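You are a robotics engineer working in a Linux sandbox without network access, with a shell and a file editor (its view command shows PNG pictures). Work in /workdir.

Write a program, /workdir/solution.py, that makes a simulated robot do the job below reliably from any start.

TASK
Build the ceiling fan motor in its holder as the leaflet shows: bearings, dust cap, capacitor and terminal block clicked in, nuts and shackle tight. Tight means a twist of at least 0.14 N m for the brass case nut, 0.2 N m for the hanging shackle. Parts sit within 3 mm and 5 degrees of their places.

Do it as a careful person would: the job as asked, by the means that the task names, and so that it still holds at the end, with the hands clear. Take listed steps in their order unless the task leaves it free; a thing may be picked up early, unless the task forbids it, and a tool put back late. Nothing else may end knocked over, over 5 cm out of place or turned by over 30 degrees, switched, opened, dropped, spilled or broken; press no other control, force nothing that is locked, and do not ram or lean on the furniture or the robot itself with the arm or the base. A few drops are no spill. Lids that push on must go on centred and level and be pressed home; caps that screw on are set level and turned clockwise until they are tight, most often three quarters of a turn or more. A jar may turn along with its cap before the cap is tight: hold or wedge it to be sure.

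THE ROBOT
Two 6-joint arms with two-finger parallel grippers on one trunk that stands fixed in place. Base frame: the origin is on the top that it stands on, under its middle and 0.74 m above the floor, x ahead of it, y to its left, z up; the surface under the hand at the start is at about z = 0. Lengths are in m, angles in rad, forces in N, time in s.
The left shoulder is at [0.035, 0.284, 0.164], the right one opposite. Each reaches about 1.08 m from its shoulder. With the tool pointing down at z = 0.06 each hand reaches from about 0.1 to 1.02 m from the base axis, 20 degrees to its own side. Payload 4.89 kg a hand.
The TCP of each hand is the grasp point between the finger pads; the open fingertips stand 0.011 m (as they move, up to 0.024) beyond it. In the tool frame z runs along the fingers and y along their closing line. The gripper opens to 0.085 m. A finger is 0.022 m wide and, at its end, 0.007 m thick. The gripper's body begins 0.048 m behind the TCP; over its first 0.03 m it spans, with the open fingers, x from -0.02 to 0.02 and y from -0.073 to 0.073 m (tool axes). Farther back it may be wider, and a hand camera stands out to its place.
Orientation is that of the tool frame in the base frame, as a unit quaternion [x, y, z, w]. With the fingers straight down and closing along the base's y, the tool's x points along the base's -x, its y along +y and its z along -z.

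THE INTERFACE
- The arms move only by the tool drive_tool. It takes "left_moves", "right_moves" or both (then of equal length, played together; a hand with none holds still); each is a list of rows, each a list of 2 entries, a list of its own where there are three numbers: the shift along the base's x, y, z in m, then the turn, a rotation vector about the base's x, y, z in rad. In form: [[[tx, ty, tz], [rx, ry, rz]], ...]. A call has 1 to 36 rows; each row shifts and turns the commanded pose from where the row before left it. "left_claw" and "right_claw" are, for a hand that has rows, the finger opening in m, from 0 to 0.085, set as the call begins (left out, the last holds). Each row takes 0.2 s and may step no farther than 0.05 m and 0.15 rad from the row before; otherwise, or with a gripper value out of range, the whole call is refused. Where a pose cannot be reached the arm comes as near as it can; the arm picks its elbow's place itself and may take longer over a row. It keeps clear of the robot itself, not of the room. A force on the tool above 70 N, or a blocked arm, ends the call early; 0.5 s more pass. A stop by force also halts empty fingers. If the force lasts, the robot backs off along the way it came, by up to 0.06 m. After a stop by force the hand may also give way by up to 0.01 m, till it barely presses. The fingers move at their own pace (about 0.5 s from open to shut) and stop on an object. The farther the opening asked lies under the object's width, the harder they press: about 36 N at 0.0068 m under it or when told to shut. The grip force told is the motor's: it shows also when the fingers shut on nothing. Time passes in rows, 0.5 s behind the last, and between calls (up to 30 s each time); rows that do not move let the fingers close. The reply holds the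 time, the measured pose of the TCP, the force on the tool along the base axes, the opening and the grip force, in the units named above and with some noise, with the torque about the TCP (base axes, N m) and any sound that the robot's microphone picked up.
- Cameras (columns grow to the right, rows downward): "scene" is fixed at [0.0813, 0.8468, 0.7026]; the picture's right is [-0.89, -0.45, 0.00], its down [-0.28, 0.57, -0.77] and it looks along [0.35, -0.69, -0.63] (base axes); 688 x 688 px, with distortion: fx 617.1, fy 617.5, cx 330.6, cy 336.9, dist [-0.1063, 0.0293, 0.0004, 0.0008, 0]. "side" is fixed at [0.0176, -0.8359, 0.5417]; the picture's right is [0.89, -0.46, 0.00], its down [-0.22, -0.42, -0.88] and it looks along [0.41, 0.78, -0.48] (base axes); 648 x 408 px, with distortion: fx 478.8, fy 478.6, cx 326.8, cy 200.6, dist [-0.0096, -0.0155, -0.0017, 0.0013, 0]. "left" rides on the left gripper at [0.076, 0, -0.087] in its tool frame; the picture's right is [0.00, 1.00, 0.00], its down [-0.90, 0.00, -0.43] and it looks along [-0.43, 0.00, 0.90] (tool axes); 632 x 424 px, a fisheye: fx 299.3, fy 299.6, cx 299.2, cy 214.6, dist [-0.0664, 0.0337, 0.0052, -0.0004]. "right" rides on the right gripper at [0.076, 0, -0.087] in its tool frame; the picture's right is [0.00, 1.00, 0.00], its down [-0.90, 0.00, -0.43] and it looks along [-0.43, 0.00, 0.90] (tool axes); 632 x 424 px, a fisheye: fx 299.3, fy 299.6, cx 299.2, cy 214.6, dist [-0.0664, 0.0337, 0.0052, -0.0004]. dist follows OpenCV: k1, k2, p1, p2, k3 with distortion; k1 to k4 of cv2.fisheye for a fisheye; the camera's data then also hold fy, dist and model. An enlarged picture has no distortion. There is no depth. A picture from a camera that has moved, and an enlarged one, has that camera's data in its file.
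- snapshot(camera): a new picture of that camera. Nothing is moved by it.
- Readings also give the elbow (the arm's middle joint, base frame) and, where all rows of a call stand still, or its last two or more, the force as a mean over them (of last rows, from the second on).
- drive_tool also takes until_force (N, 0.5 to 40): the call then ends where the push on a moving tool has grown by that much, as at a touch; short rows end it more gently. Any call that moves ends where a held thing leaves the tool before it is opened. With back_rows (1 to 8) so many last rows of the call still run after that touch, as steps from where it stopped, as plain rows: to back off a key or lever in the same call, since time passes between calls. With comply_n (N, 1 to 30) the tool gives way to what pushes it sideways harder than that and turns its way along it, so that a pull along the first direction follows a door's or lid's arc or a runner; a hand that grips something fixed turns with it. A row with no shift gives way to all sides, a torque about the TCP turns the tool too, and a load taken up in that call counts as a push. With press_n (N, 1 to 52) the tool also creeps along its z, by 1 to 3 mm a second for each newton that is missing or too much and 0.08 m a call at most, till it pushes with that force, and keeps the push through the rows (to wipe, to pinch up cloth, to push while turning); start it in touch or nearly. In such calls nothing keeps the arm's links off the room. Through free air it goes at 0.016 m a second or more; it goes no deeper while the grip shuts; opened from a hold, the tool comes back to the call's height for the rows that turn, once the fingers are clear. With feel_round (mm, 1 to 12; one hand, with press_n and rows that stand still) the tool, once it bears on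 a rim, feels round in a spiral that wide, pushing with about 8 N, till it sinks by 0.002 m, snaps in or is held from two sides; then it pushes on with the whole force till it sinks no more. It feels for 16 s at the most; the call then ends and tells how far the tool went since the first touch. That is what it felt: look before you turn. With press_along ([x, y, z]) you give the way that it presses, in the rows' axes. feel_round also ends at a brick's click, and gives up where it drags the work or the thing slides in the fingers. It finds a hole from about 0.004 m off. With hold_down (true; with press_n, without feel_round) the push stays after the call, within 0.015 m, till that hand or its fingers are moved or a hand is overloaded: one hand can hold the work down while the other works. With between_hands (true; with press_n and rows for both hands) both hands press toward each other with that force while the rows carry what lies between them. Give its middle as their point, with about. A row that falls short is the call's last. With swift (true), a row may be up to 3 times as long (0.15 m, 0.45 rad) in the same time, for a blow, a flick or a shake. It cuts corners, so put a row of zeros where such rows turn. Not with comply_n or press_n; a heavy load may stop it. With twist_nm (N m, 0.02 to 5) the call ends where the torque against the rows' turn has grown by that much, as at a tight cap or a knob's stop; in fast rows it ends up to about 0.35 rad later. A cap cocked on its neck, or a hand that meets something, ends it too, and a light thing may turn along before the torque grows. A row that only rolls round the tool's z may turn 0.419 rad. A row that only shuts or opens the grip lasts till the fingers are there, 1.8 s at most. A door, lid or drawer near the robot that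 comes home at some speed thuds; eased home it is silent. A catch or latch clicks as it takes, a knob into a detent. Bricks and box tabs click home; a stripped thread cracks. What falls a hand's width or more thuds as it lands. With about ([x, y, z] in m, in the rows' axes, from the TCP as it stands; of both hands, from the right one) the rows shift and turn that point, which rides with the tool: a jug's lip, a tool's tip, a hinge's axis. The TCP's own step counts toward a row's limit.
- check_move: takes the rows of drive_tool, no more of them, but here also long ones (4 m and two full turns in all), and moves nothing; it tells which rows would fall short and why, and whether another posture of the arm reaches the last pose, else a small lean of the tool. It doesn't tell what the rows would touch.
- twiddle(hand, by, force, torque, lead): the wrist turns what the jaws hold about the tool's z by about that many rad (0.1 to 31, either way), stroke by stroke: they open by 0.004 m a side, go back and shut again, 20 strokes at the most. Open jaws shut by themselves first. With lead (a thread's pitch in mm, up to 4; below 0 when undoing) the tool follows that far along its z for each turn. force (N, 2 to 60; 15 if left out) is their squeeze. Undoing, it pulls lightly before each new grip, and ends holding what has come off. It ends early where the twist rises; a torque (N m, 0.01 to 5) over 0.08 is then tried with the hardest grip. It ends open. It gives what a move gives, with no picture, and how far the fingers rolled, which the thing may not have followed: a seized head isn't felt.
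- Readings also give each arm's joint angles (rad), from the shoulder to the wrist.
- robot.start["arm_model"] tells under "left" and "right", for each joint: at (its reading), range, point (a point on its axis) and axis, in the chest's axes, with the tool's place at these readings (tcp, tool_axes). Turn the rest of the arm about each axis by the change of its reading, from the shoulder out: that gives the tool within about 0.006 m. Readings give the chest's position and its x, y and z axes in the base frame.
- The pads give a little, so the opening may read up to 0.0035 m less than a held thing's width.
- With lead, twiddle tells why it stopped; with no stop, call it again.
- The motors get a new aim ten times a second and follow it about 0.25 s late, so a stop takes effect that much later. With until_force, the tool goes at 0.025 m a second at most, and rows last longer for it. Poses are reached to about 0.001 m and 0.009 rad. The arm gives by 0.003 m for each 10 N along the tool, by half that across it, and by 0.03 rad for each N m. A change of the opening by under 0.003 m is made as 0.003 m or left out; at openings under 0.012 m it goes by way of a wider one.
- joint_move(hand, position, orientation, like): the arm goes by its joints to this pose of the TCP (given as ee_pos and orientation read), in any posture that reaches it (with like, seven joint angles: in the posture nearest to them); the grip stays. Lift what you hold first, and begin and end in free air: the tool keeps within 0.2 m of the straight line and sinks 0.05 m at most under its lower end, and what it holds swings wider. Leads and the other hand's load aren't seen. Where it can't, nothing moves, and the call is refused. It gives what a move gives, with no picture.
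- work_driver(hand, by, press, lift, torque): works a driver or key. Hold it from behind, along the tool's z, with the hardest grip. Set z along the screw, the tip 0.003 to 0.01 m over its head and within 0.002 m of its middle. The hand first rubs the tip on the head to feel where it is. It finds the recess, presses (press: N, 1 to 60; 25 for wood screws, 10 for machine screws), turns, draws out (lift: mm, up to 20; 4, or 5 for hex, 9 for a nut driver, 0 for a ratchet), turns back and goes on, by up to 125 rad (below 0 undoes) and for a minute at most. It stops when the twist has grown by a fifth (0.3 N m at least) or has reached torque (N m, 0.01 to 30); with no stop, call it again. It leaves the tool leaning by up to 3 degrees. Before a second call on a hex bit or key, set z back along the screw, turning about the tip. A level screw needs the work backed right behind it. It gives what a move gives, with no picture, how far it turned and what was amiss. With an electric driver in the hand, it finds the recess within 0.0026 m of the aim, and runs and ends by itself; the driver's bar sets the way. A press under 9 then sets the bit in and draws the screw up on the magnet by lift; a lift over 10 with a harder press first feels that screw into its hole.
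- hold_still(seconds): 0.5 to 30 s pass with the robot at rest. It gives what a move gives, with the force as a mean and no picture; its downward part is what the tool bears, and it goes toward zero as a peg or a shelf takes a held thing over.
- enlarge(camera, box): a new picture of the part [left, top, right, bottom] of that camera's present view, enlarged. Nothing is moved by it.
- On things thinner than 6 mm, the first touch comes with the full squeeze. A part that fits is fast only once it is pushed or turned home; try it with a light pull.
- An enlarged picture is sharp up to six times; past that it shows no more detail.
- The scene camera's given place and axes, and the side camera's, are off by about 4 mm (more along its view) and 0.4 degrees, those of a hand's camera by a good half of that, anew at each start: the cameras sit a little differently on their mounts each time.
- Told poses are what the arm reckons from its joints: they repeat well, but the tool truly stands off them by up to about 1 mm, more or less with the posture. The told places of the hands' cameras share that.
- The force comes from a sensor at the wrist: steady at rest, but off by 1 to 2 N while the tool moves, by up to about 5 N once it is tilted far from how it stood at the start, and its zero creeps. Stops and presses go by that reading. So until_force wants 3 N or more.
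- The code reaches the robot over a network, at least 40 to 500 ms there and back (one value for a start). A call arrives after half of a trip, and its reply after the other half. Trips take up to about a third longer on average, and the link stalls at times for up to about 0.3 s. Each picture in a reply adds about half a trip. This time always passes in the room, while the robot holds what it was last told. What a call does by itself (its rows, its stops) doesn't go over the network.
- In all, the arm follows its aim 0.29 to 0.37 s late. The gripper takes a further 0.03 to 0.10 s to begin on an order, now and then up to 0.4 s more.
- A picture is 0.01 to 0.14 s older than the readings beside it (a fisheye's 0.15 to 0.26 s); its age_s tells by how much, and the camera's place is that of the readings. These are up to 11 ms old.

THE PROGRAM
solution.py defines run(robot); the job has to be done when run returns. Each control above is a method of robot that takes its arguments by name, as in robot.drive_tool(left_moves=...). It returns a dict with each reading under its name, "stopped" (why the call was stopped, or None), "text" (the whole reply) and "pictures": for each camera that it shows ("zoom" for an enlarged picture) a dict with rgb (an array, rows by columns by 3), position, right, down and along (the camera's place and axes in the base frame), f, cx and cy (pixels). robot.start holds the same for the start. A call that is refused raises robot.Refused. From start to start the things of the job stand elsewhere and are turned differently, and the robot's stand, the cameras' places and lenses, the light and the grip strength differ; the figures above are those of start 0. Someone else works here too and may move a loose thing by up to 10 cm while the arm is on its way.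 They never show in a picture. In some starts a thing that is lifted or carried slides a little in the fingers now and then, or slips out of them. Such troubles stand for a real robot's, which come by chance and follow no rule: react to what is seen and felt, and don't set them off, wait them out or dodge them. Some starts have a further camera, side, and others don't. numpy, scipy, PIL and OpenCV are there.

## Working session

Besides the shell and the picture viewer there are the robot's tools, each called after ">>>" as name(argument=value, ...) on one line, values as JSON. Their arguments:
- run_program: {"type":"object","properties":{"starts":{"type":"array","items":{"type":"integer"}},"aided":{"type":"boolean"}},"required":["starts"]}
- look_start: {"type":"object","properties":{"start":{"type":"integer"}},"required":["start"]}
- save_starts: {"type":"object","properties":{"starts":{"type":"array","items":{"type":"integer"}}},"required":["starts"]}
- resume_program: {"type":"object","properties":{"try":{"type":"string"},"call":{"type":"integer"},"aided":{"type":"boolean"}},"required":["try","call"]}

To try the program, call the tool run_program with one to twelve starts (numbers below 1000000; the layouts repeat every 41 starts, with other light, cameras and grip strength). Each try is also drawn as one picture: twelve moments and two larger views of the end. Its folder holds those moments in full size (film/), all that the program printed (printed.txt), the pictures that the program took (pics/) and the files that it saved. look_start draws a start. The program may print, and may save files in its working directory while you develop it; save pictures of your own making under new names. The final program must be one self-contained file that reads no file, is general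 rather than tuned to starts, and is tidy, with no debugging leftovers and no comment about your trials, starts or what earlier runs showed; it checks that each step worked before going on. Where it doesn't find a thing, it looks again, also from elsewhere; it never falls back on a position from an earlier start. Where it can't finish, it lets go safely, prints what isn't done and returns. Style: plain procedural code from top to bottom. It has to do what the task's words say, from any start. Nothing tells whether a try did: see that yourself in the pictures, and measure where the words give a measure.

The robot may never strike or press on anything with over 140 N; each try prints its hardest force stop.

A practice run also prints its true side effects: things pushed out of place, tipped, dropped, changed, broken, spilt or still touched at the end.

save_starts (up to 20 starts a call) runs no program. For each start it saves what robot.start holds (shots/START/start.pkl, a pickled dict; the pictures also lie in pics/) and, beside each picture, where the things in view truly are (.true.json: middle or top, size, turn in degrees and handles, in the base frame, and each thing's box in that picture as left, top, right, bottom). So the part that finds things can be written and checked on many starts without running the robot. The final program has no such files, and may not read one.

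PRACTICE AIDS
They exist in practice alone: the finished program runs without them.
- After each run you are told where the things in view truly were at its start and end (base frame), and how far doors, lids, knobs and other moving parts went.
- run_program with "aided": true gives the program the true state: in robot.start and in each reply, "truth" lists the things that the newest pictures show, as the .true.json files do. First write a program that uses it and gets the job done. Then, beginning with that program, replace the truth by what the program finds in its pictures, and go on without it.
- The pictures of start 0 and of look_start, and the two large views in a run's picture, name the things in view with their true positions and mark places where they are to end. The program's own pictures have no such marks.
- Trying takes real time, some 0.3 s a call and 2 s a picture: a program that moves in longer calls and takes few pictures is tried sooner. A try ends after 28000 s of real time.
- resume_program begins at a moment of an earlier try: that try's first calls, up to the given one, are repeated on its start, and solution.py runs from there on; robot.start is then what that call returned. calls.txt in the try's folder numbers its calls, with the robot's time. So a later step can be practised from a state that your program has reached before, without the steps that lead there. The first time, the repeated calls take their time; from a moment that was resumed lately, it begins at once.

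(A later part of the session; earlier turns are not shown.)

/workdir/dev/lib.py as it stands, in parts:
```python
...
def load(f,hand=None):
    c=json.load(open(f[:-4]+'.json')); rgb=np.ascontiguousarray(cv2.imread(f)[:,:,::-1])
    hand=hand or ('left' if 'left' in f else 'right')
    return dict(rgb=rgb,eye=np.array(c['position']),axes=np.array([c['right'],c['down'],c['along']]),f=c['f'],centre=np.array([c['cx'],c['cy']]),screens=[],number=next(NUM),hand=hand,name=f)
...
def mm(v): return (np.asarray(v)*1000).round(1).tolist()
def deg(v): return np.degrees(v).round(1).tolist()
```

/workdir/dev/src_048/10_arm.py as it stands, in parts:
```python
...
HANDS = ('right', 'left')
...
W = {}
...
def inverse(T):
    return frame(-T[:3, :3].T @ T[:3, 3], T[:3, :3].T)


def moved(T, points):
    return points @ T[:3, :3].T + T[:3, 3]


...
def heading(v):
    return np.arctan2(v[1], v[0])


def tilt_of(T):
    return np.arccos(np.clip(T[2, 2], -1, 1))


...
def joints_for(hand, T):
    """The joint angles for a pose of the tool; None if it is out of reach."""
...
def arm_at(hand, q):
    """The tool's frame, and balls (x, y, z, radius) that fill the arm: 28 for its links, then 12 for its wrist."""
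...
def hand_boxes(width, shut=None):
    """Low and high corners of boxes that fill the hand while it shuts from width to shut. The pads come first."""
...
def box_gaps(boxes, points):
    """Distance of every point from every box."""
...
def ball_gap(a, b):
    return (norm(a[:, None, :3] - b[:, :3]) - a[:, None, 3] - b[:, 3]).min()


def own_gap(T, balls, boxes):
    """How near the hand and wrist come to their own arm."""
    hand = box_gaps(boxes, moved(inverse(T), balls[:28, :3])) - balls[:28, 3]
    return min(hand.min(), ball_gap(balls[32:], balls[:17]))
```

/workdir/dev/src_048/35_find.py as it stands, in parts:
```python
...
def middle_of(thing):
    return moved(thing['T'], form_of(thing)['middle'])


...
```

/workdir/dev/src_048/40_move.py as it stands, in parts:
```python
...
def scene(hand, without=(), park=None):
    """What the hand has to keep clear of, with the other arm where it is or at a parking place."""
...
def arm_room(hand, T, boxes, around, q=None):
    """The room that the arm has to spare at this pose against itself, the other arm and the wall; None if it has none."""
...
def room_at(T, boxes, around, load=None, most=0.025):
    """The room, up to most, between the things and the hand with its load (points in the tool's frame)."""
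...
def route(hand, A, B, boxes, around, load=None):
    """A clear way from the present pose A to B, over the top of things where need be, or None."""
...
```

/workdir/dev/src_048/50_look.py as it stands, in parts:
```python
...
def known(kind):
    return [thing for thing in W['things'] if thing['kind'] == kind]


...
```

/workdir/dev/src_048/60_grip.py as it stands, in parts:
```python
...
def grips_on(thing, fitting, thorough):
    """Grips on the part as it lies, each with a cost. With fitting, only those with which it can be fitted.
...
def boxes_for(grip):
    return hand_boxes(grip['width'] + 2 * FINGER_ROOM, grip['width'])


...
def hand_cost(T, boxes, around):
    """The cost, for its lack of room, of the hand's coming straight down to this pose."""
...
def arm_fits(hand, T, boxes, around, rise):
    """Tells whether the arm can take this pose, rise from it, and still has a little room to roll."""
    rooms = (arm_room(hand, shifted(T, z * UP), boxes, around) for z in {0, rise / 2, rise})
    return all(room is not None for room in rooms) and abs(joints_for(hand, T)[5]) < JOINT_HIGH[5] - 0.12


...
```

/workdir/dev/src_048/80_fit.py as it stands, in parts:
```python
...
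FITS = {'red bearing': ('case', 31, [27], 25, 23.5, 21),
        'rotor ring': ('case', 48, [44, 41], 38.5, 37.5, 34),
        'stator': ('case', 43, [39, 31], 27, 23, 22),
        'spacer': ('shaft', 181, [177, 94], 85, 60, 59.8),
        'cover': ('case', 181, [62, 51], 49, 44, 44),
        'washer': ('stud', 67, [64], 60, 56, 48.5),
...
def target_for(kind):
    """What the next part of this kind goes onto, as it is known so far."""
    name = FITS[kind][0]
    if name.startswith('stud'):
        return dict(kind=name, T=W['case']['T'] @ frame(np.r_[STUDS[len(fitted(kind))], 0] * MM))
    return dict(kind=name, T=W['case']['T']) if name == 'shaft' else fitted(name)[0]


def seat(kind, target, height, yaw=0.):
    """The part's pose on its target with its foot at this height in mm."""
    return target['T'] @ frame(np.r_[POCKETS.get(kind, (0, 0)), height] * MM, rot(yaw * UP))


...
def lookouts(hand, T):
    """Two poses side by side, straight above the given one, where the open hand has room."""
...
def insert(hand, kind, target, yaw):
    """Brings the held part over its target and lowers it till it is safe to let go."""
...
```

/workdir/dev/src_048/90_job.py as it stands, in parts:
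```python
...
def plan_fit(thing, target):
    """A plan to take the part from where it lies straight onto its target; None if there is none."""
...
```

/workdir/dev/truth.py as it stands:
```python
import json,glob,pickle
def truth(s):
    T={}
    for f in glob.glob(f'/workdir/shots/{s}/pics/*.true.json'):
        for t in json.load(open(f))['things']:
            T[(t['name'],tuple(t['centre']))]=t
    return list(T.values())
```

```bash
cd /workdir; cat dev/t43.py; grep -n "capacitor\|TROUBLE\|plan " runs/048_start8/log.txt | awk -F'[][ ]' '$2>=790' | cut -c1-200 | head -20; cat dev/sim.py
```

```text
exec(open('/workdir/dev/lib.py').read())
def log(*a): print(*a)
for d in ('047_start6','047_start11'):
    s=state('/workdir/runs/'+d,'recovered'); W['shapes']=SH
    LO,HI=JOINT_LOW.copy(),JOINT_HIGH.copy(); JOINT_LOW[:],JOINT_HIGH[:]=LO-1,HI+1
    W['reading']={h+'_joint angles':np.insert(joints_for(h,W['aim'][h]),2,0) for h in HANDS}
    JOINT_LOW[:],JOINT_HIGH[:]=LO,HI
    A=W['aim']['right']; around=scene('right'); boxes=hand_boxes(0.085)
    print([len(route('right',A,arm_at('right',P)[0],boxes,around) or []) for P in PARKS])
bad=0;n=0
for f in sorted(glob.glob('/workdir/runs/047_start*/state_*_in.pkl')):
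    s=pickle.load(open(f,'rb')); W.update(s['W']); W['shapes']=SH
    hand=next(iter(W['held'])); thing=W['held'][hand]; kind=thing['kind']
    W['reading']={h+'_joint angles':np.insert(joints_for(h,W['aim'][h]),2,0) for h in HANDS}
    T=shifted(thing['home'],(FITS[kind][4]+2-FITS[kind][5])*MM*UP); n+=1
    if within_room(hand,[(0,T)]) is None: bad+=1; print(f.split('runs/')[1],deg(apart(thing['grip'],inverse(thing['plan']['G']))[1]))
print(bad,n)
452:[805 1722s] inspect capacitor -> capacitor p179 0.86 [606.7, 262.4, 12.6] moved 0.5 tilt 90.0 
453:[805 1722s] located capacitor 179 0.86 [606.7, 262.4, 12.6] 90.0
454:[805 1722s] move capacitor ['left', 0, 90] 3.9 [566.0, 250.0, 12.6]
455:[807 1726s] hover capacitor p181 [0.84 0.84] here [0.1, -0.1, 0.2] [-0.1, 0.1, 0.2] best [0.1, -0.1, 0.2]
460:[820 1750s] inspect capacitor -> capacitor p183 0.85 [544.5, 250.3, 12.6] moved 0.6 tilt 90.0 
461:[820 1750s] located capacitor 183 0.85 [544.5, 250.3, 12.6] 90.0
462:[820 1750s] plan ['left', 0, 50] 1.68 -165.0
463:[820 1750s] TROUBLE no clear way for the left hand
465:[824 1755s] inspect capacitor -> capacitor p185 0.86 [545.4, 250.2, 12.5] moved 0.9 tilt 90.0 
466:[824 1755s] located capacitor 185 0.86 [545.4, 250.2, 12.5] 90.0
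467:[824 1755s] plan ['left', 0, 50] 1.51 180.0
468:[824 1755s] TROUBLE no clear way for the left hand
470:[828 1759s] inspect capacitor -> capacitor p187 0.86 [545.7, 250.3, 12.6] moved 0.3 tilt 90.0 
471:[828 1759s] located capacitor 187 0.86 [545.7, 250.3, 12.6] 90.0
472:[828 1759s] plan ['left', 0, 50] 1.42 180.0
473:[828 1759s] TROUBLE no clear way for the left hand
475:[847 1799s] things [('canopy', 0.76, [193.9, 20.8, 35.0]), ('capacitor', 0.88, [549.6, 250.5, 12.9]), ('sleeve', 0.74, [574.6, -470.4, 13.4]), ('shackle', 0.65, [269.8, -484.1, 13.2])]
476:[852 1816s] inspect capacitor -> capacitor p197 0.83 [545.5, 250.1, 12.6] moved 4.2 tilt 90.0 
477:[852 1816s] located capacitor 197 0.83 [545.5, 250.1, 12.6] 90.0
478:[852 1816s] plan ['left', 0, 50] 1.5 165.0
"""Kinematic simulation of the whole program with perfect perception, on random layouts."""
exec(open('/workdir/dev/lib.py').read())
import traceback
DEV=dict(n=0); OUT=[]; S={}
def log(*a):
    if a[0]=='TROUBLE':
        OUT.append(f"!{S['part']}:{a[1]}")
        pickle.dump(dict(W={k:v for k,v in W.items() if k not in('shapes','robot')},S=S),open(f"/tmp/stuck_{S['seed']}_{len(OUT)}.pkl",'wb'))
    if a[0]=='move': OUT.append(f"mv({a[1]})")
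    if a[0]=='plan': S['hands']+=a[1][0][0]
    if a[0]=='press pose' and a[3]<0.9: OUT.append(f"press {S['part']} {a[1:]}")
    if os.environ.get('V'): print(*a)
def checkpoint(n): pass
_route=route
def route(hand,A,B,boxes,around,load=None):
    t=time.time(); r=_route(hand,A,B,boxes,around,load); S['route']=max(S.get('route',0),time.time()-t)
    if r is None: S['fail']=(hand,A,B,boxes,around,load)
    return r
def reading():
    r=dict(text='',stopped=None)
    for h in HANDS:
        T=S[h]; q=joints_for(h,T)
        if q is None: OUT.append(f"UNREACH {S['part']} {mm(T[:3,3])}"); q=S[h+'q']
        S[h+'q']=q
        r.update({h+'_ee_pos':T[:3,3].copy(),h+'_orientation':Rotation.from_matrix(T[:3,:3]).as_quat(),h+'_joint angles':np.insert(q,2,0),h+'_width':S[h+'w'],h+'_grasp_force':30,h+'_ft_force':[0,0,0],h+'_torque':[0,0,0.22*(S['rolled']>8)]})
    return r
def call(name,**a):
    for h in HANDS:
        if h+'_claw' in a: S[h+'w']=max(a[h+'_claw'],S['solid']*(h==S.get('worker')))
        for t,r in a.get(h+'_moves',()):
            roll_=norm(np.cross(r,S[h][:3,2]))<0.01
            if norm(np.array(t))>0.05 or norm(np.array(r))>(0.419 if roll_ else 0.15): OUT.append(f"ROW {S['part']} {np.round(t,3)} {np.round(r,2)}")
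            S[h]=shifted(turned(S[h],np.array(r,float)),np.array(t,float)); S['rows']+=1
            if 'twist_nm' in a: S['rolled']+=norm(np.array(r))
            if joints_for(h,S[h]) is None: OUT.append(f"unreach {S['part']} {mm(S[h][:3,3])}"); break
    W['reading']=reading(); return W['reading']
def photo(hand,p,size): return dict(eye=moved(S[hand],CAMERA_AT),hand=hand)
def measure_bench(*a): pass
def find(wanted,pics,things): return [dict(S['things'][0],score=.8)] if wanted==['case'] else []
def measure_mount(h,pics): OUT.extend([f'cal{len(pics)}']*(len(pics)<6)); return S['things'][0]['T']
def add_found(wanted,pics): OUT.extend([f'survey{len(pics)}']*(len(pics)<8)); W['things']+=[dict(t) for t in S['things'][2:]]
def inspect(t): close_ups(t,form_of(t)['size']+0.016); return True
def measure(t,pics,rises=0): return .8
def look_again(*a): pass
def look_in_hand(*a): return False
def holding(h): pass
def gripping(*a): return True
def shut_on(h,k,w): S.update(solid=w,worker=h,rolled=0); set_fingers(h,0); S['solid']=w*(k in THREADS)
def lower(hand,T,force=5,step=0.002):
    z=0.004*(force<4.5); glide(hand,shifted(T,z*UP),step); return z
def slide_on(hand,kind,target,yaw):
    z=FITS[kind][4]; glide(hand,carrying(hand,seat(kind,target,z,yaw)),0.004); return z-0.01
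_make_fast=make_fast
def make_fast(h,t): _make_fast(h,t); S['solid']=0
_wind_up=wind_up
def wind_up(h,room): _wind_up(h,min(room,2.4)); OUT.extend([f'room{room:.1f}']*(room<2.6)); return .3
def layout(seed):
    rng=np.random.default_rng(seed); base=pickle.load(open(f'/workdir/dev/found{seed%13}.pkl','rb'))
    if seed<13: th=base
    else:
        c=np.array([rng.choice([.315,.365]),rng.choice([.03,-.02,-.07,-.12]),0]); d=c-base[0]['T'][:3,3]
        th=[dict(t,T=shifted(t['T'],d)) for t in base if t['kind'] in('case','holder','tray','washer','cover','stand','stator')]
        th.sort(key=lambda t:{'case':0,'holder':1}.get(t['kind'],2)); W['case']=th[0]
        for t in base:
            k=t['kind']
            if k in [x['kind'] for x in th] and k!='nut' or k not in GRIPS: continue
            way={'nut':ON_SIDE,'capacitor':ON_SIDE,'shackle':ON_SIDE}.get(k,UPRIGHT)
            if k in('spacer','sleeve') and rng.random()<.35: way=ON_SIDE
            if k in('nut','shackle','capacitor') and rng.random()<.1: way=UPRIGHT if k!='nut' or rng.random()<.5 else ON_HEAD
            while 1:
                p=np.array([rng.uniform(.09,.65),c[1]+rng.uniform(-.5,.42),0]); n=dict(kind=k,T=resting(k,rot(rng.uniform(0,6.3)*UP)@rot(way),p),score=.8)
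                if SH[k]['size']<.04 and p[1]>c[1] and rng.random()<.7: continue
                cl=cloud_of(n)[:,:2]; r=SH[k]['size']
                if not within_reach(k,p+(r,0,0)) or not within_reach(k,p+(r,r,0)) or not within_reach(k,p+(r,-r,0)) or min(norm(p[:2]-b) for b in((.06,.42),(.06,-.42),(0,0)))<.11+r: continue
                if all(cKDTree(cloud_of(o)[:,:2]).query(cl)[0].min()>.004 and overlap(n,o)<.05 and norm((middle_of(o)-p)[:2])>.7*form_of(o)['size'] for o in th): break
            th.append(n)
    for t in th:
        if t['kind'] in GRIPS: t['loose']=True
    tr=[t for t in th if t['kind']=='tray'][0]; ws=[t for t in th if t['kind']=='washer']; tr['T']=tr['T']@frame((np.mean([moved(inverse(tr['T']),middle_of(w))[0] for w in ws])-.0032,0,0))
    st=[t for t in th if t['kind']=='stator'][0]
    if not any(t['kind']=='stand' for t in th): st['T'][2,3]=.0043; th.append(dict(kind='stand',T=frame(st['T'][:3,3]*(1,1,0))))
    return th
def simulate(seed):
    OUT.clear(); t0=time.time(); th=layout(seed)
    S.clear(); S.update(seed=seed,things=th,rows=0,rolled=0,solid=0,part='survey',hands='',leftw=.085,rightw=.085,left=frame((.525,.2,.33),downward(np.pi)),right=frame((.528,-.19,.29),downward(np.pi)))
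    W.clear(); W.update(shapes=SH,things=[],held={},aim={h:S[h] for h in HANDS},pictured={},misread={h:[np.zeros(3)] for h in HANDS},offset={h:np.zeros(3) for h in HANDS},parked={h:None for h in HANDS},last_seen=np.zeros(3),heard=False,misses=[],surroundings=np.array([[2.,0,0]]),wall=.64,layers={},taken=0,reading=reading())
    slow=0
    try:
        persist(2,survey)
        for i,k in enumerate(PARTS):
            S['part']=k; t1=time.time()
            try: persist(3,fit_part,k)
            except (Lost,Trouble) as e:
                OUT.append(f'GAVEUP {k}'); W['held'].clear(); S['solid']=0
                c=[t for t in known(k) if t.get('loose')]; t=min(c,key=lambda t:t.get('chosen',0)) if c else dict(kind=k)
                if not c: W['things'].append(t)
                t.update(T=seat(k,target_for(k),FITS[k][5]),loose=False)
            slow=max(slow,time.time()-t1)
        S['part']='end'; persist(2,withdraw)
    except (Lost,Trouble) as e: OUT.append(f'FATAL {e}')
    except Exception: OUT.append(traceback.format_exc())
    out=[o for i,o in enumerate(OUT) if i==0 or o!=OUT[i-1] and not(o.startswith('unreach') and OUT[i-1].startswith('unreach'))]
    mv=[o[3:6] for o in out if o.startswith('mv')]
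    print(seed,mm(th[0]['T'][:2,3]),f"{time.time()-t0:.0f}s/{slow:.0f}",S['hands'],'mv:'+','.join(mv),' | '.join(o for o in out if not o.startswith('mv'))[:int(os.environ.get('N',500))],flush=True)
if __name__=='__main__':
    for a in sys.argv[1:]:
        a=list(map(int,a.split('-')))
        for s in range(a[0],a[-1]+1): simulate(s)
```

```bash
cd /workdir; cat > dev/t51.py <<'EOF'
exec(open('/workdir/dev/lib.py').read())
def log(*a): print(*a)
s=pickle.load(open('/workdir/runs/048_start8/state_0820_recovered.pkl','rb')); W.update(s['W']); W['shapes']=SH
W['reading']={h+'_joint angles':np.insert(joints_for(h,W['aim'][h]),2,0) for h in HANDS}
W['reading'].update(left_width=.085,right_width=.085)
thing=known('capacitor')[0]; target=target_for('capacitor'); plan=plan_fit(thing,target); hand=plan['hand']
print(W['parked'],plan['hand'],plan['park'],plan['lean'], mm(target['T'][:3,3]),deg(heading(target['T'][:3,0])))
yaw=heading((inverse(target['T']) @ plan['goal'])[:3, 0])
T=seat('capacitor', target, FITS['capacitor'][1], yaw) @ plan['G']
boxes,around=hand_boxes(.085),scene(hand)
print(mm(T[:3,3]),T[:3,2].round(2))
for P in lookouts(hand,T):
    q=joints_for(hand,P); print(mm(P[:3,3]),None if q is None else q.round(2),arm_room(hand,P,boxes,around),room_at(P,boxes,around))
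    if q is not None:
        balls=arm_at(hand,q)[1]; others=around['balls']
        print('  own',own_gap(P,balls,boxes),'other',ball_gap(balls[4:],others),(box_gaps(boxes, moved(inverse(P), others[:, :3])) - others[:, 3]).min(),'things',(around['tree'].query(balls[20:, :3], distance_upper_bound=0.1)[0] - balls[20:, 3]).min(), len(route(hand,W['aim'][hand],P,boxes,around) or []))
EOF
python3 dev/t51.py
```

```text
{'right': 0, 'left': None} left 0 50 [365.8, -122.1, 94.0] -90.1
[366.1, -164.9, 150.6] [-0.    0.77 -0.64]
[350.1, -164.9, 170.7] [ 1.05  0.97  0.61  0.78  1.96 -0.36] None 0.025
  own 0.03915791594982147 other 0.018727731608663485 0.08360183203220367 things inf 0
[366.1, -164.9, 170.6] [ 1.03  1.    0.56  0.76  1.97 -0.37] 0.0017519400931640672 0.025
  own 0.03676697248220444 other 0.02675194009316407 0.09843145275115966 things inf 24
[382.1, -164.9, 170.5] [ 1.01  1.02  0.52  0.74  1.99 -0.39] 0.010907565914828027 0.025
  own 0.034300725996494294 other 0.03590756591482803 0.11346220934391021 things inf 24
```

```bash
cd /workdir; grep -n "move \|TROUBLE\|plan \|located\|window" runs/048_start9/log.txt | awk -F'[][ ]' '$2>=500 && $2<750' | cut -c1-200 | head -30; cat > dev/t52.py <<'EOF'
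exec(open('/workdir/dev/lib.py').read())
def log(*a): print(*a)
s=pickle.load(open('/workdir/runs/048_start9/state_0605_recovered.pkl','rb')); W.update(s['W']); W['shapes']=SH
W['reading']={h+'_joint angles':np.insert(joints_for(h,W['aim'][h]),2,0) for h in HANDS}
W['reading'].update(left_width=.085,right_width=.085)
print(W['wall'],mm(W['case']['T'][:3,3]))
for thing in known('nut'):
  if thing.get('loose'):
    print(mm(middle_of(thing)),deg(tilt_of(thing['T']))); target=target_for('nut'); plan=plan_fit(thing,target); print(plan and plan['cost'], len(grips_on(thing,True,False)))
    if tilt_of(thing['T'])<.2:
      for g in grips_on(thing,True,False)[::3]:
        T=g['T']@g['G']; b=boxes_for(g); a=scene('right',[thing],0)
        print(hand_cost(T,b,a),arm_fits('right',T,b,a,.03),end='; ')
EOF
python3 dev/t52.py
```

```text
258:[511 1235s] located nut 130 0.74 [561.6, -244.7, 9.8] 90.0
259:[511 1235s] move nut ['right', 0, -40] 1.2 [605.0, -305.0, 0.0]
266:[527 1274s] located nut 134 0.73 [604.7, -305.0, 14.0] 0.0
267:[527 1274s] move nut ['right', 0, -10] 0.86 [605.0, -305.0, 0.0]
274:[543 1311s] located nut 138 0.73 [604.5, -305.5, 14.0] 0.0
275:[543 1311s] move nut ['right', 0, -10] 0.86 [605.0, -305.0, 0.0]
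282:[559 1349s] located nut 142 0.73 [604.4, -305.3, 14.0] 0.0
283:[559 1349s] move nut ['right', 0, -10] 0.86 [605.0, -305.0, 0.0]
290:[575 1387s] located nut 146 0.73 [604.8, -305.2, 14.0] 0.0
291:[575 1387s] move nut ['right', 0, -10] 0.86 [605.0, -305.0, 0.0]
298:[591 1425s] located nut 150 0.73 [604.6, -305.2, 14.0] 0.0
299:[591 1425s] move nut ['right', 0, -10] 0.86 [605.0, -305.0, 0.0]
305:[603 1458s] TROUBLE the nut cannot be stood up
308:[609 1468s] located nut 154 0.74 [604.4, -305.5, 14.0] 0.0
309:[609 1468s] plan ['right', 0, 0] 2.34 30.0
317:[623 1508s] window 0.30000000000000004 1.6000000000000003
367:[698 1676s] located nut 162 0.69 [216.7, -371.1, 9.8] 90.0
368:[698 1676s] move nut ['right', 0, 120] 4.33 [537.0, -362.1, 9.8]
375:[713 1707s] located nut 166 0.75 [532.1, -348.9, 9.8] 90.0
376:[713 1707s] move nut ['right', 0, 60] 1.13 [590.0, -335.0, 0.0]
383:[729 1743s] located nut 170 0.72 [589.9, -334.5, 14.0] 0.0
384:[729 1743s] plan ['right', 0, 0] 1.96 120.0
392:[744 1782s] window 1.0999999999999999 1.0999999999999999
0.6726771754451141 [314.6, 28.6, 0.0]
[605.0, -305.0, 14.0] 0.0
None 24
0.15 False; 0.15 False; 0.15 False; 0.15 False; 0.15 False; 0.15 False; 0.15 False; 0.15 False; [215.9, -371.8, 9.7] 89.3
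None 0
```

```bash
cd /workdir; for d in 048_start10 047_start2; do grep -B4 -A8 "missed the spacer" runs/$d/log.txt | cut -c1-190; echo; done; grep -h "TROUBLE" runs/04[789]_start*/log.txt | sed 's/.*TROUBLE //' | cut -c1-70 | sort | uniq -c | sort -rn
```

```text
[139 377s] located spacer 47 0.88 [194.2, -154.0, 7.0] 0.0
[139 377s] move spacer ['right', 0, 0] 1.17 [545.0, -380.0, 0.0]
[141 385s] hover spacer p049 [0.88 0.88] here [-0.0, -0.1, 0.0] [0.0, 0.0, -0.0] best [-0.0, -0.1, 0.0]
[143 391s] gripped [-0.4, 0.2, -0.3] width 0.0 21.4 31.6 [-1.6 -0.5 -0.3]
[145 395s] TROUBLE the fingers missed the spacer
[147 398s] == checkpoint recovered real 355s cpu 29s
[151 403s] inspect spacer -> NOT THERE p050 0.88 [194.2, -154.1, 7.0] moved 0.0 tilt 0.0 true-est [93.8, 7.1, -0.0]
[155 419s] found near spacer 0.87 [287.5, -148.5, 6.9]
[159 426s] inspect spacer -> spacer p053 0.9 [288.1, -148.3, 7.0] moved 0.6 tilt 0.0 true-est [-0.1, 1.3, -0.0]
[159 426s] located spacer 53 0.9 [288.1, -148.3, 7.0] 0.0
[159 426s] plan ['right', 1, 50] 1.43 90.0
[163 433s] sight shaft p055 0.61 [0.2, 0.1, -0.2] [-0.0, 0.0, 0.0]
[165 441s] hover spacer p057 [0.89 0.89] here [0.3, -0.1, 0.0] [-0.0, -0.1, -0.0] best [0.3, -0.1, 0.0]

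[135 360s] located spacer 47 0.79 [150.0, -222.8, 10.6] 90.0
[135 360s] move spacer ['right', 0, -30] 2.26 [485.0, -485.0, 0.0]
[137 368s] hover spacer p049 [0.71 0.71] here [0.5, 0.4, -0.1] [0.1, -0.2, 1.3] best [0.6, 0.4, -0.1]
[139 374s] gripped [0.4, -0.3, 0.6] width 0.0 21.4 25.3 [ 1.2  1.3 -0.3]
[141 377s] TROUBLE the fingers missed the spacer
[141 377s] == checkpoint recovered real 356s cpu 34s
[145 385s] inspect spacer -> spacer p050 0.81 [138.4, -230.3, 10.7] moved 14.5 tilt 90.0 true-est [0.6, 0.3, -0.7]
[145 385s] located spacer 50 0.81 [138.4, -230.3, 10.7] 90.0
[149 394s] inspect dust cap -> dust cap p052 0.86 [111.7, -253.9, 6.0] moved 7.0 tilt 0.0 true-est [0.3, -0.1, 0.0]
[149 394s] plan ['right', 0, 60] 2.46 -150.0
[153 401s] sight shaft p054 0.65 [0.4, 0.3, 0.1] [0.1, 0.1, 0.0]
[155 410s] hover spacer p056 [0.81 0.81] here [0.3, 0.4, -0.1] [-0.2, 0.1, 0.4] best [0.3, 0.5, -0.1]
[157 416s] gripped [-0.1, -0.0, -0.1] width 21.6 21.4 34.6 [ 0.2  0.4 -0.1]

     22 no clear way for the right hand
      5 the terminal block has slid in the fingers
      5 the stud in washer cannot be made out
      5 the fingers have no room at the washer
      5 no clear way for the left hand
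      4 the nut has been moved
      3 the shaft cannot be made out
      3 the nut has left the fingers
      3 the dust cap does not sit in its place
      2 the shackle has left the fingers
      2 the right hand stopped on its way: stopped in row 6 (right hand): the 
      2 the right hand stopped on its way: stopped in row 5 (right hand): the 
      2 the right hand stopped on its way: stopped in row 22 (right hand): the
      2 the right hand stopped on its way: None
      2 the red bearing has been moved
      2 the nut cannot be stood up
      2 the fingers missed the spacer
      2 the blue bearing has left the fingers
      1 the shackle has slid in the fingers
      1 the shackle does not go in
      1 the right hand stopped on its way: stopped in row 8 (right hand): the 
      1 the right hand stopped on its way: stopped in row 4 (right hand): the 
      1 the right hand stopped on its way: stopped in row 36 (right hand): the
      1 the right hand stopped on its way: stopped in row 35 (right hand): the
      1 the right hand stopped on its way: stopped in row 32 (right hand): the
      1 the right hand stopped on its way: stopped in row 21 (right hand): the
      1 the right hand stopped on its way: stopped in row 10 (right hand): the
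      1 the left hand stopped on its way: stopped in row 8 (left hand): the he
      1 the left hand stopped on its way: stopped in row 10 (left hand): the h
      1 the left hand stopped on its way: None
      1 the fingers missed the washer
      1 the carrier plate has been moved
      1 the capacitor does not sit in its place
      1 the capacitor does not click in
      1 something lies in the way
```

```bash
cd /workdir; for d in runs/049_start* runs/048_start{9,0,17}; do grep "checkpoint" $d/log.txt | tail -1; done; ls -l --time-style=full-iso runs/049_start*/log.txt runs/049_start*/p001.jpg runs/049_start*/film.png | awk '{print $7,$9}'; cat dev/sub.py; cat src/35_find.py | sed -n 1,60p
```

```text
[775 1805s] == checkpoint nut real 2701s cpu 67s
[795 1733s] == checkpoint recovered real 2204s cpu 122s
[708 1487s] == checkpoint nut real 2212s cpu 60s
[964 2212s] == checkpoint nut real 2791s cpu 86s
[1176 2717s] == checkpoint shackle real 3113s cpu 98s
[1119 2867s] == checkpoint shackle real 3207s cpu 109s
[1022 2184s] == checkpoint shackle real 2714s cpu 87s
00:00:00.000000000 runs/049_start11/film.png
20:05:31.719064128 runs/049_start11/log.txt
19:20:39.063429212 runs/049_start11/p001.jpg
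00:00:00.000000000 runs/049_start12/film.png
19:57:16.709380110 runs/049_start12/log.txt
19:20:39.416852775 runs/049_start12/p001.jpg
00:00:00.000000000 runs/049_start17/film.png
19:57:22.974169341 runs/049_start17/log.txt
19:20:39.082513616 runs/049_start17/p001.jpg
00:00:00.000000000 runs/049_start9/film.png
20:06:59.998428351 runs/049_start9/log.txt
19:20:36.929284736 runs/049_start9/p001.jpg
def sub(f,a,b,n=1):
    f='/workdir/src/'+f if '/' not in f else f
    s=open(f).read(); assert s.count(a)==n,(f,a,s.count(a)); open(f,'w').write(s.replace(a,b))
def between(f,a,b,new):
    f='/workdir/src/'+f if '/' not in f else f
    s=open(f).read(); i=s.index(a); j=s.index(b,i) if b else len(s); open(f,'w').write(s[:i]+new+s[j:])


# ---------------------------------------------------------------- finding the things on the bench

UPRIGHT, ON_SIDE, ON_FLANK, ON_HEAD = (0, 0, 0), (0, np.pi / 2, 0), (np.pi / 2, 0, 0), (np.pi, 0, 0)

# Of each kind: the paint that gives it away, that paint's spread and height in mm, and the ways it can lie.
# A way comes with the turn in degrees after which it looks the same, and a handicap if it shows little detail.
KINDS = {'case': ('iron', 45, 35, [(UPRIGHT, 0, 0)]),
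         'cover': ('copper', 45, 15, [(UPRIGHT, 0, 0)]),
         'canopy': ('copper', 20, 45, [(UPRIGHT, 0, 0)]),
         'stator': ('coil', 25, 33, [(UPRIGHT, 0, 0)]),
         'rotor ring': ('yellow', 50, 20, [(UPRIGHT, 0, 0)]),
         'carrier plate': ('navy', 20, 5, [(UPRIGHT, 360, 0)]),
         'tray': (None, 40, 20, [(UPRIGHT, 360, 0)]),
         'stand': (None, 45, 18, [(UPRIGHT, 0, 0.4)]),
         'blue bearing': ('blue', 12, 11, [(UPRIGHT, 0, 0)]),
         'red bearing': ('red', 11, 10, [(UPRIGHT, 0, 0)]),
         'dust cap': ('steel', 15, 12, [(UPRIGHT, 0, 0), (ON_HEAD, 0, 0.1)]),
         'washer': ('steel', 5, 12, [(UPRIGHT, 0, 0)]),
         'capacitor': ('white', 10, 18, [(ON_SIDE, 360, 0), (UPRIGHT, 0, 0), (ON_HEAD, 0, 0.15)]),
         'shackle': ('grey', 12, 18, [(ON_SIDE, 360, 0), (UPRIGHT, 180, 0), (ON_FLANK, 360, 0.05)]),
         'terminal block': ('white', 8, 14, [(UPRIGHT, 180, 0), (ON_SIDE, 360, 0.2), (ON_FLANK, 360, 0.25),
                                             (ON_HEAD, 180, 0.25)]),
         'sleeve': ('black', 7, 15, [(UPRIGHT, 0, 0), (ON_SIDE, 180, 0)]),
         'nut': ('brass', 7, 14, [(ON_SIDE, 360, 0), (UPRIGHT, 0, 0.08), (ON_HEAD, 0, 0.05)]),
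         'spacer': ('brass', 7, 12, [(UPRIGHT, 0, 0), (ON_SIDE, 180, 0)])}

ON_STAND = 0.0043
FLAT_TOPPED = ('tray', 'holder', 'stand', 'dust cap', 'red bearing', 'blue bearing')

# The work place as it stands round the holder: the bench from its edge to the tape, the leaflet and the wall.
BENCH_SIDES = (-0.53, 0.44)
LEAFLET_FOOT, LEAFLET_TOP, LEAFLET_HALF = 0.165, (0.329, 0.265), 0.215
WALL = 0.36


def form_of(thing):
    return W['shapes'][thing['kind']]


def middle_of(thing):
    return moved(thing['T'], form_of(thing)['middle'])


def cloud_of(thing):
    return moved(thing['T'], form_of(thing)['cloud'])


def resting(kind, R, spot):
    """The pose in which a part with these axes has its middle over the spot and its lowest point at its height."""
    form = W['shapes'][kind]
    middle = R @ form['middle']
    return frame(np.asarray(spot) - [middle[0], middle[1], (form['cloud'] @ R[2]).min() * (R[2, 2] < 0.99)], R)


def rest_axes(way, period, step=15):
    return [rot([0, 0, np.radians(yaw)]) @ rot(way) for yaw in range(0, period or 1, step)]
```

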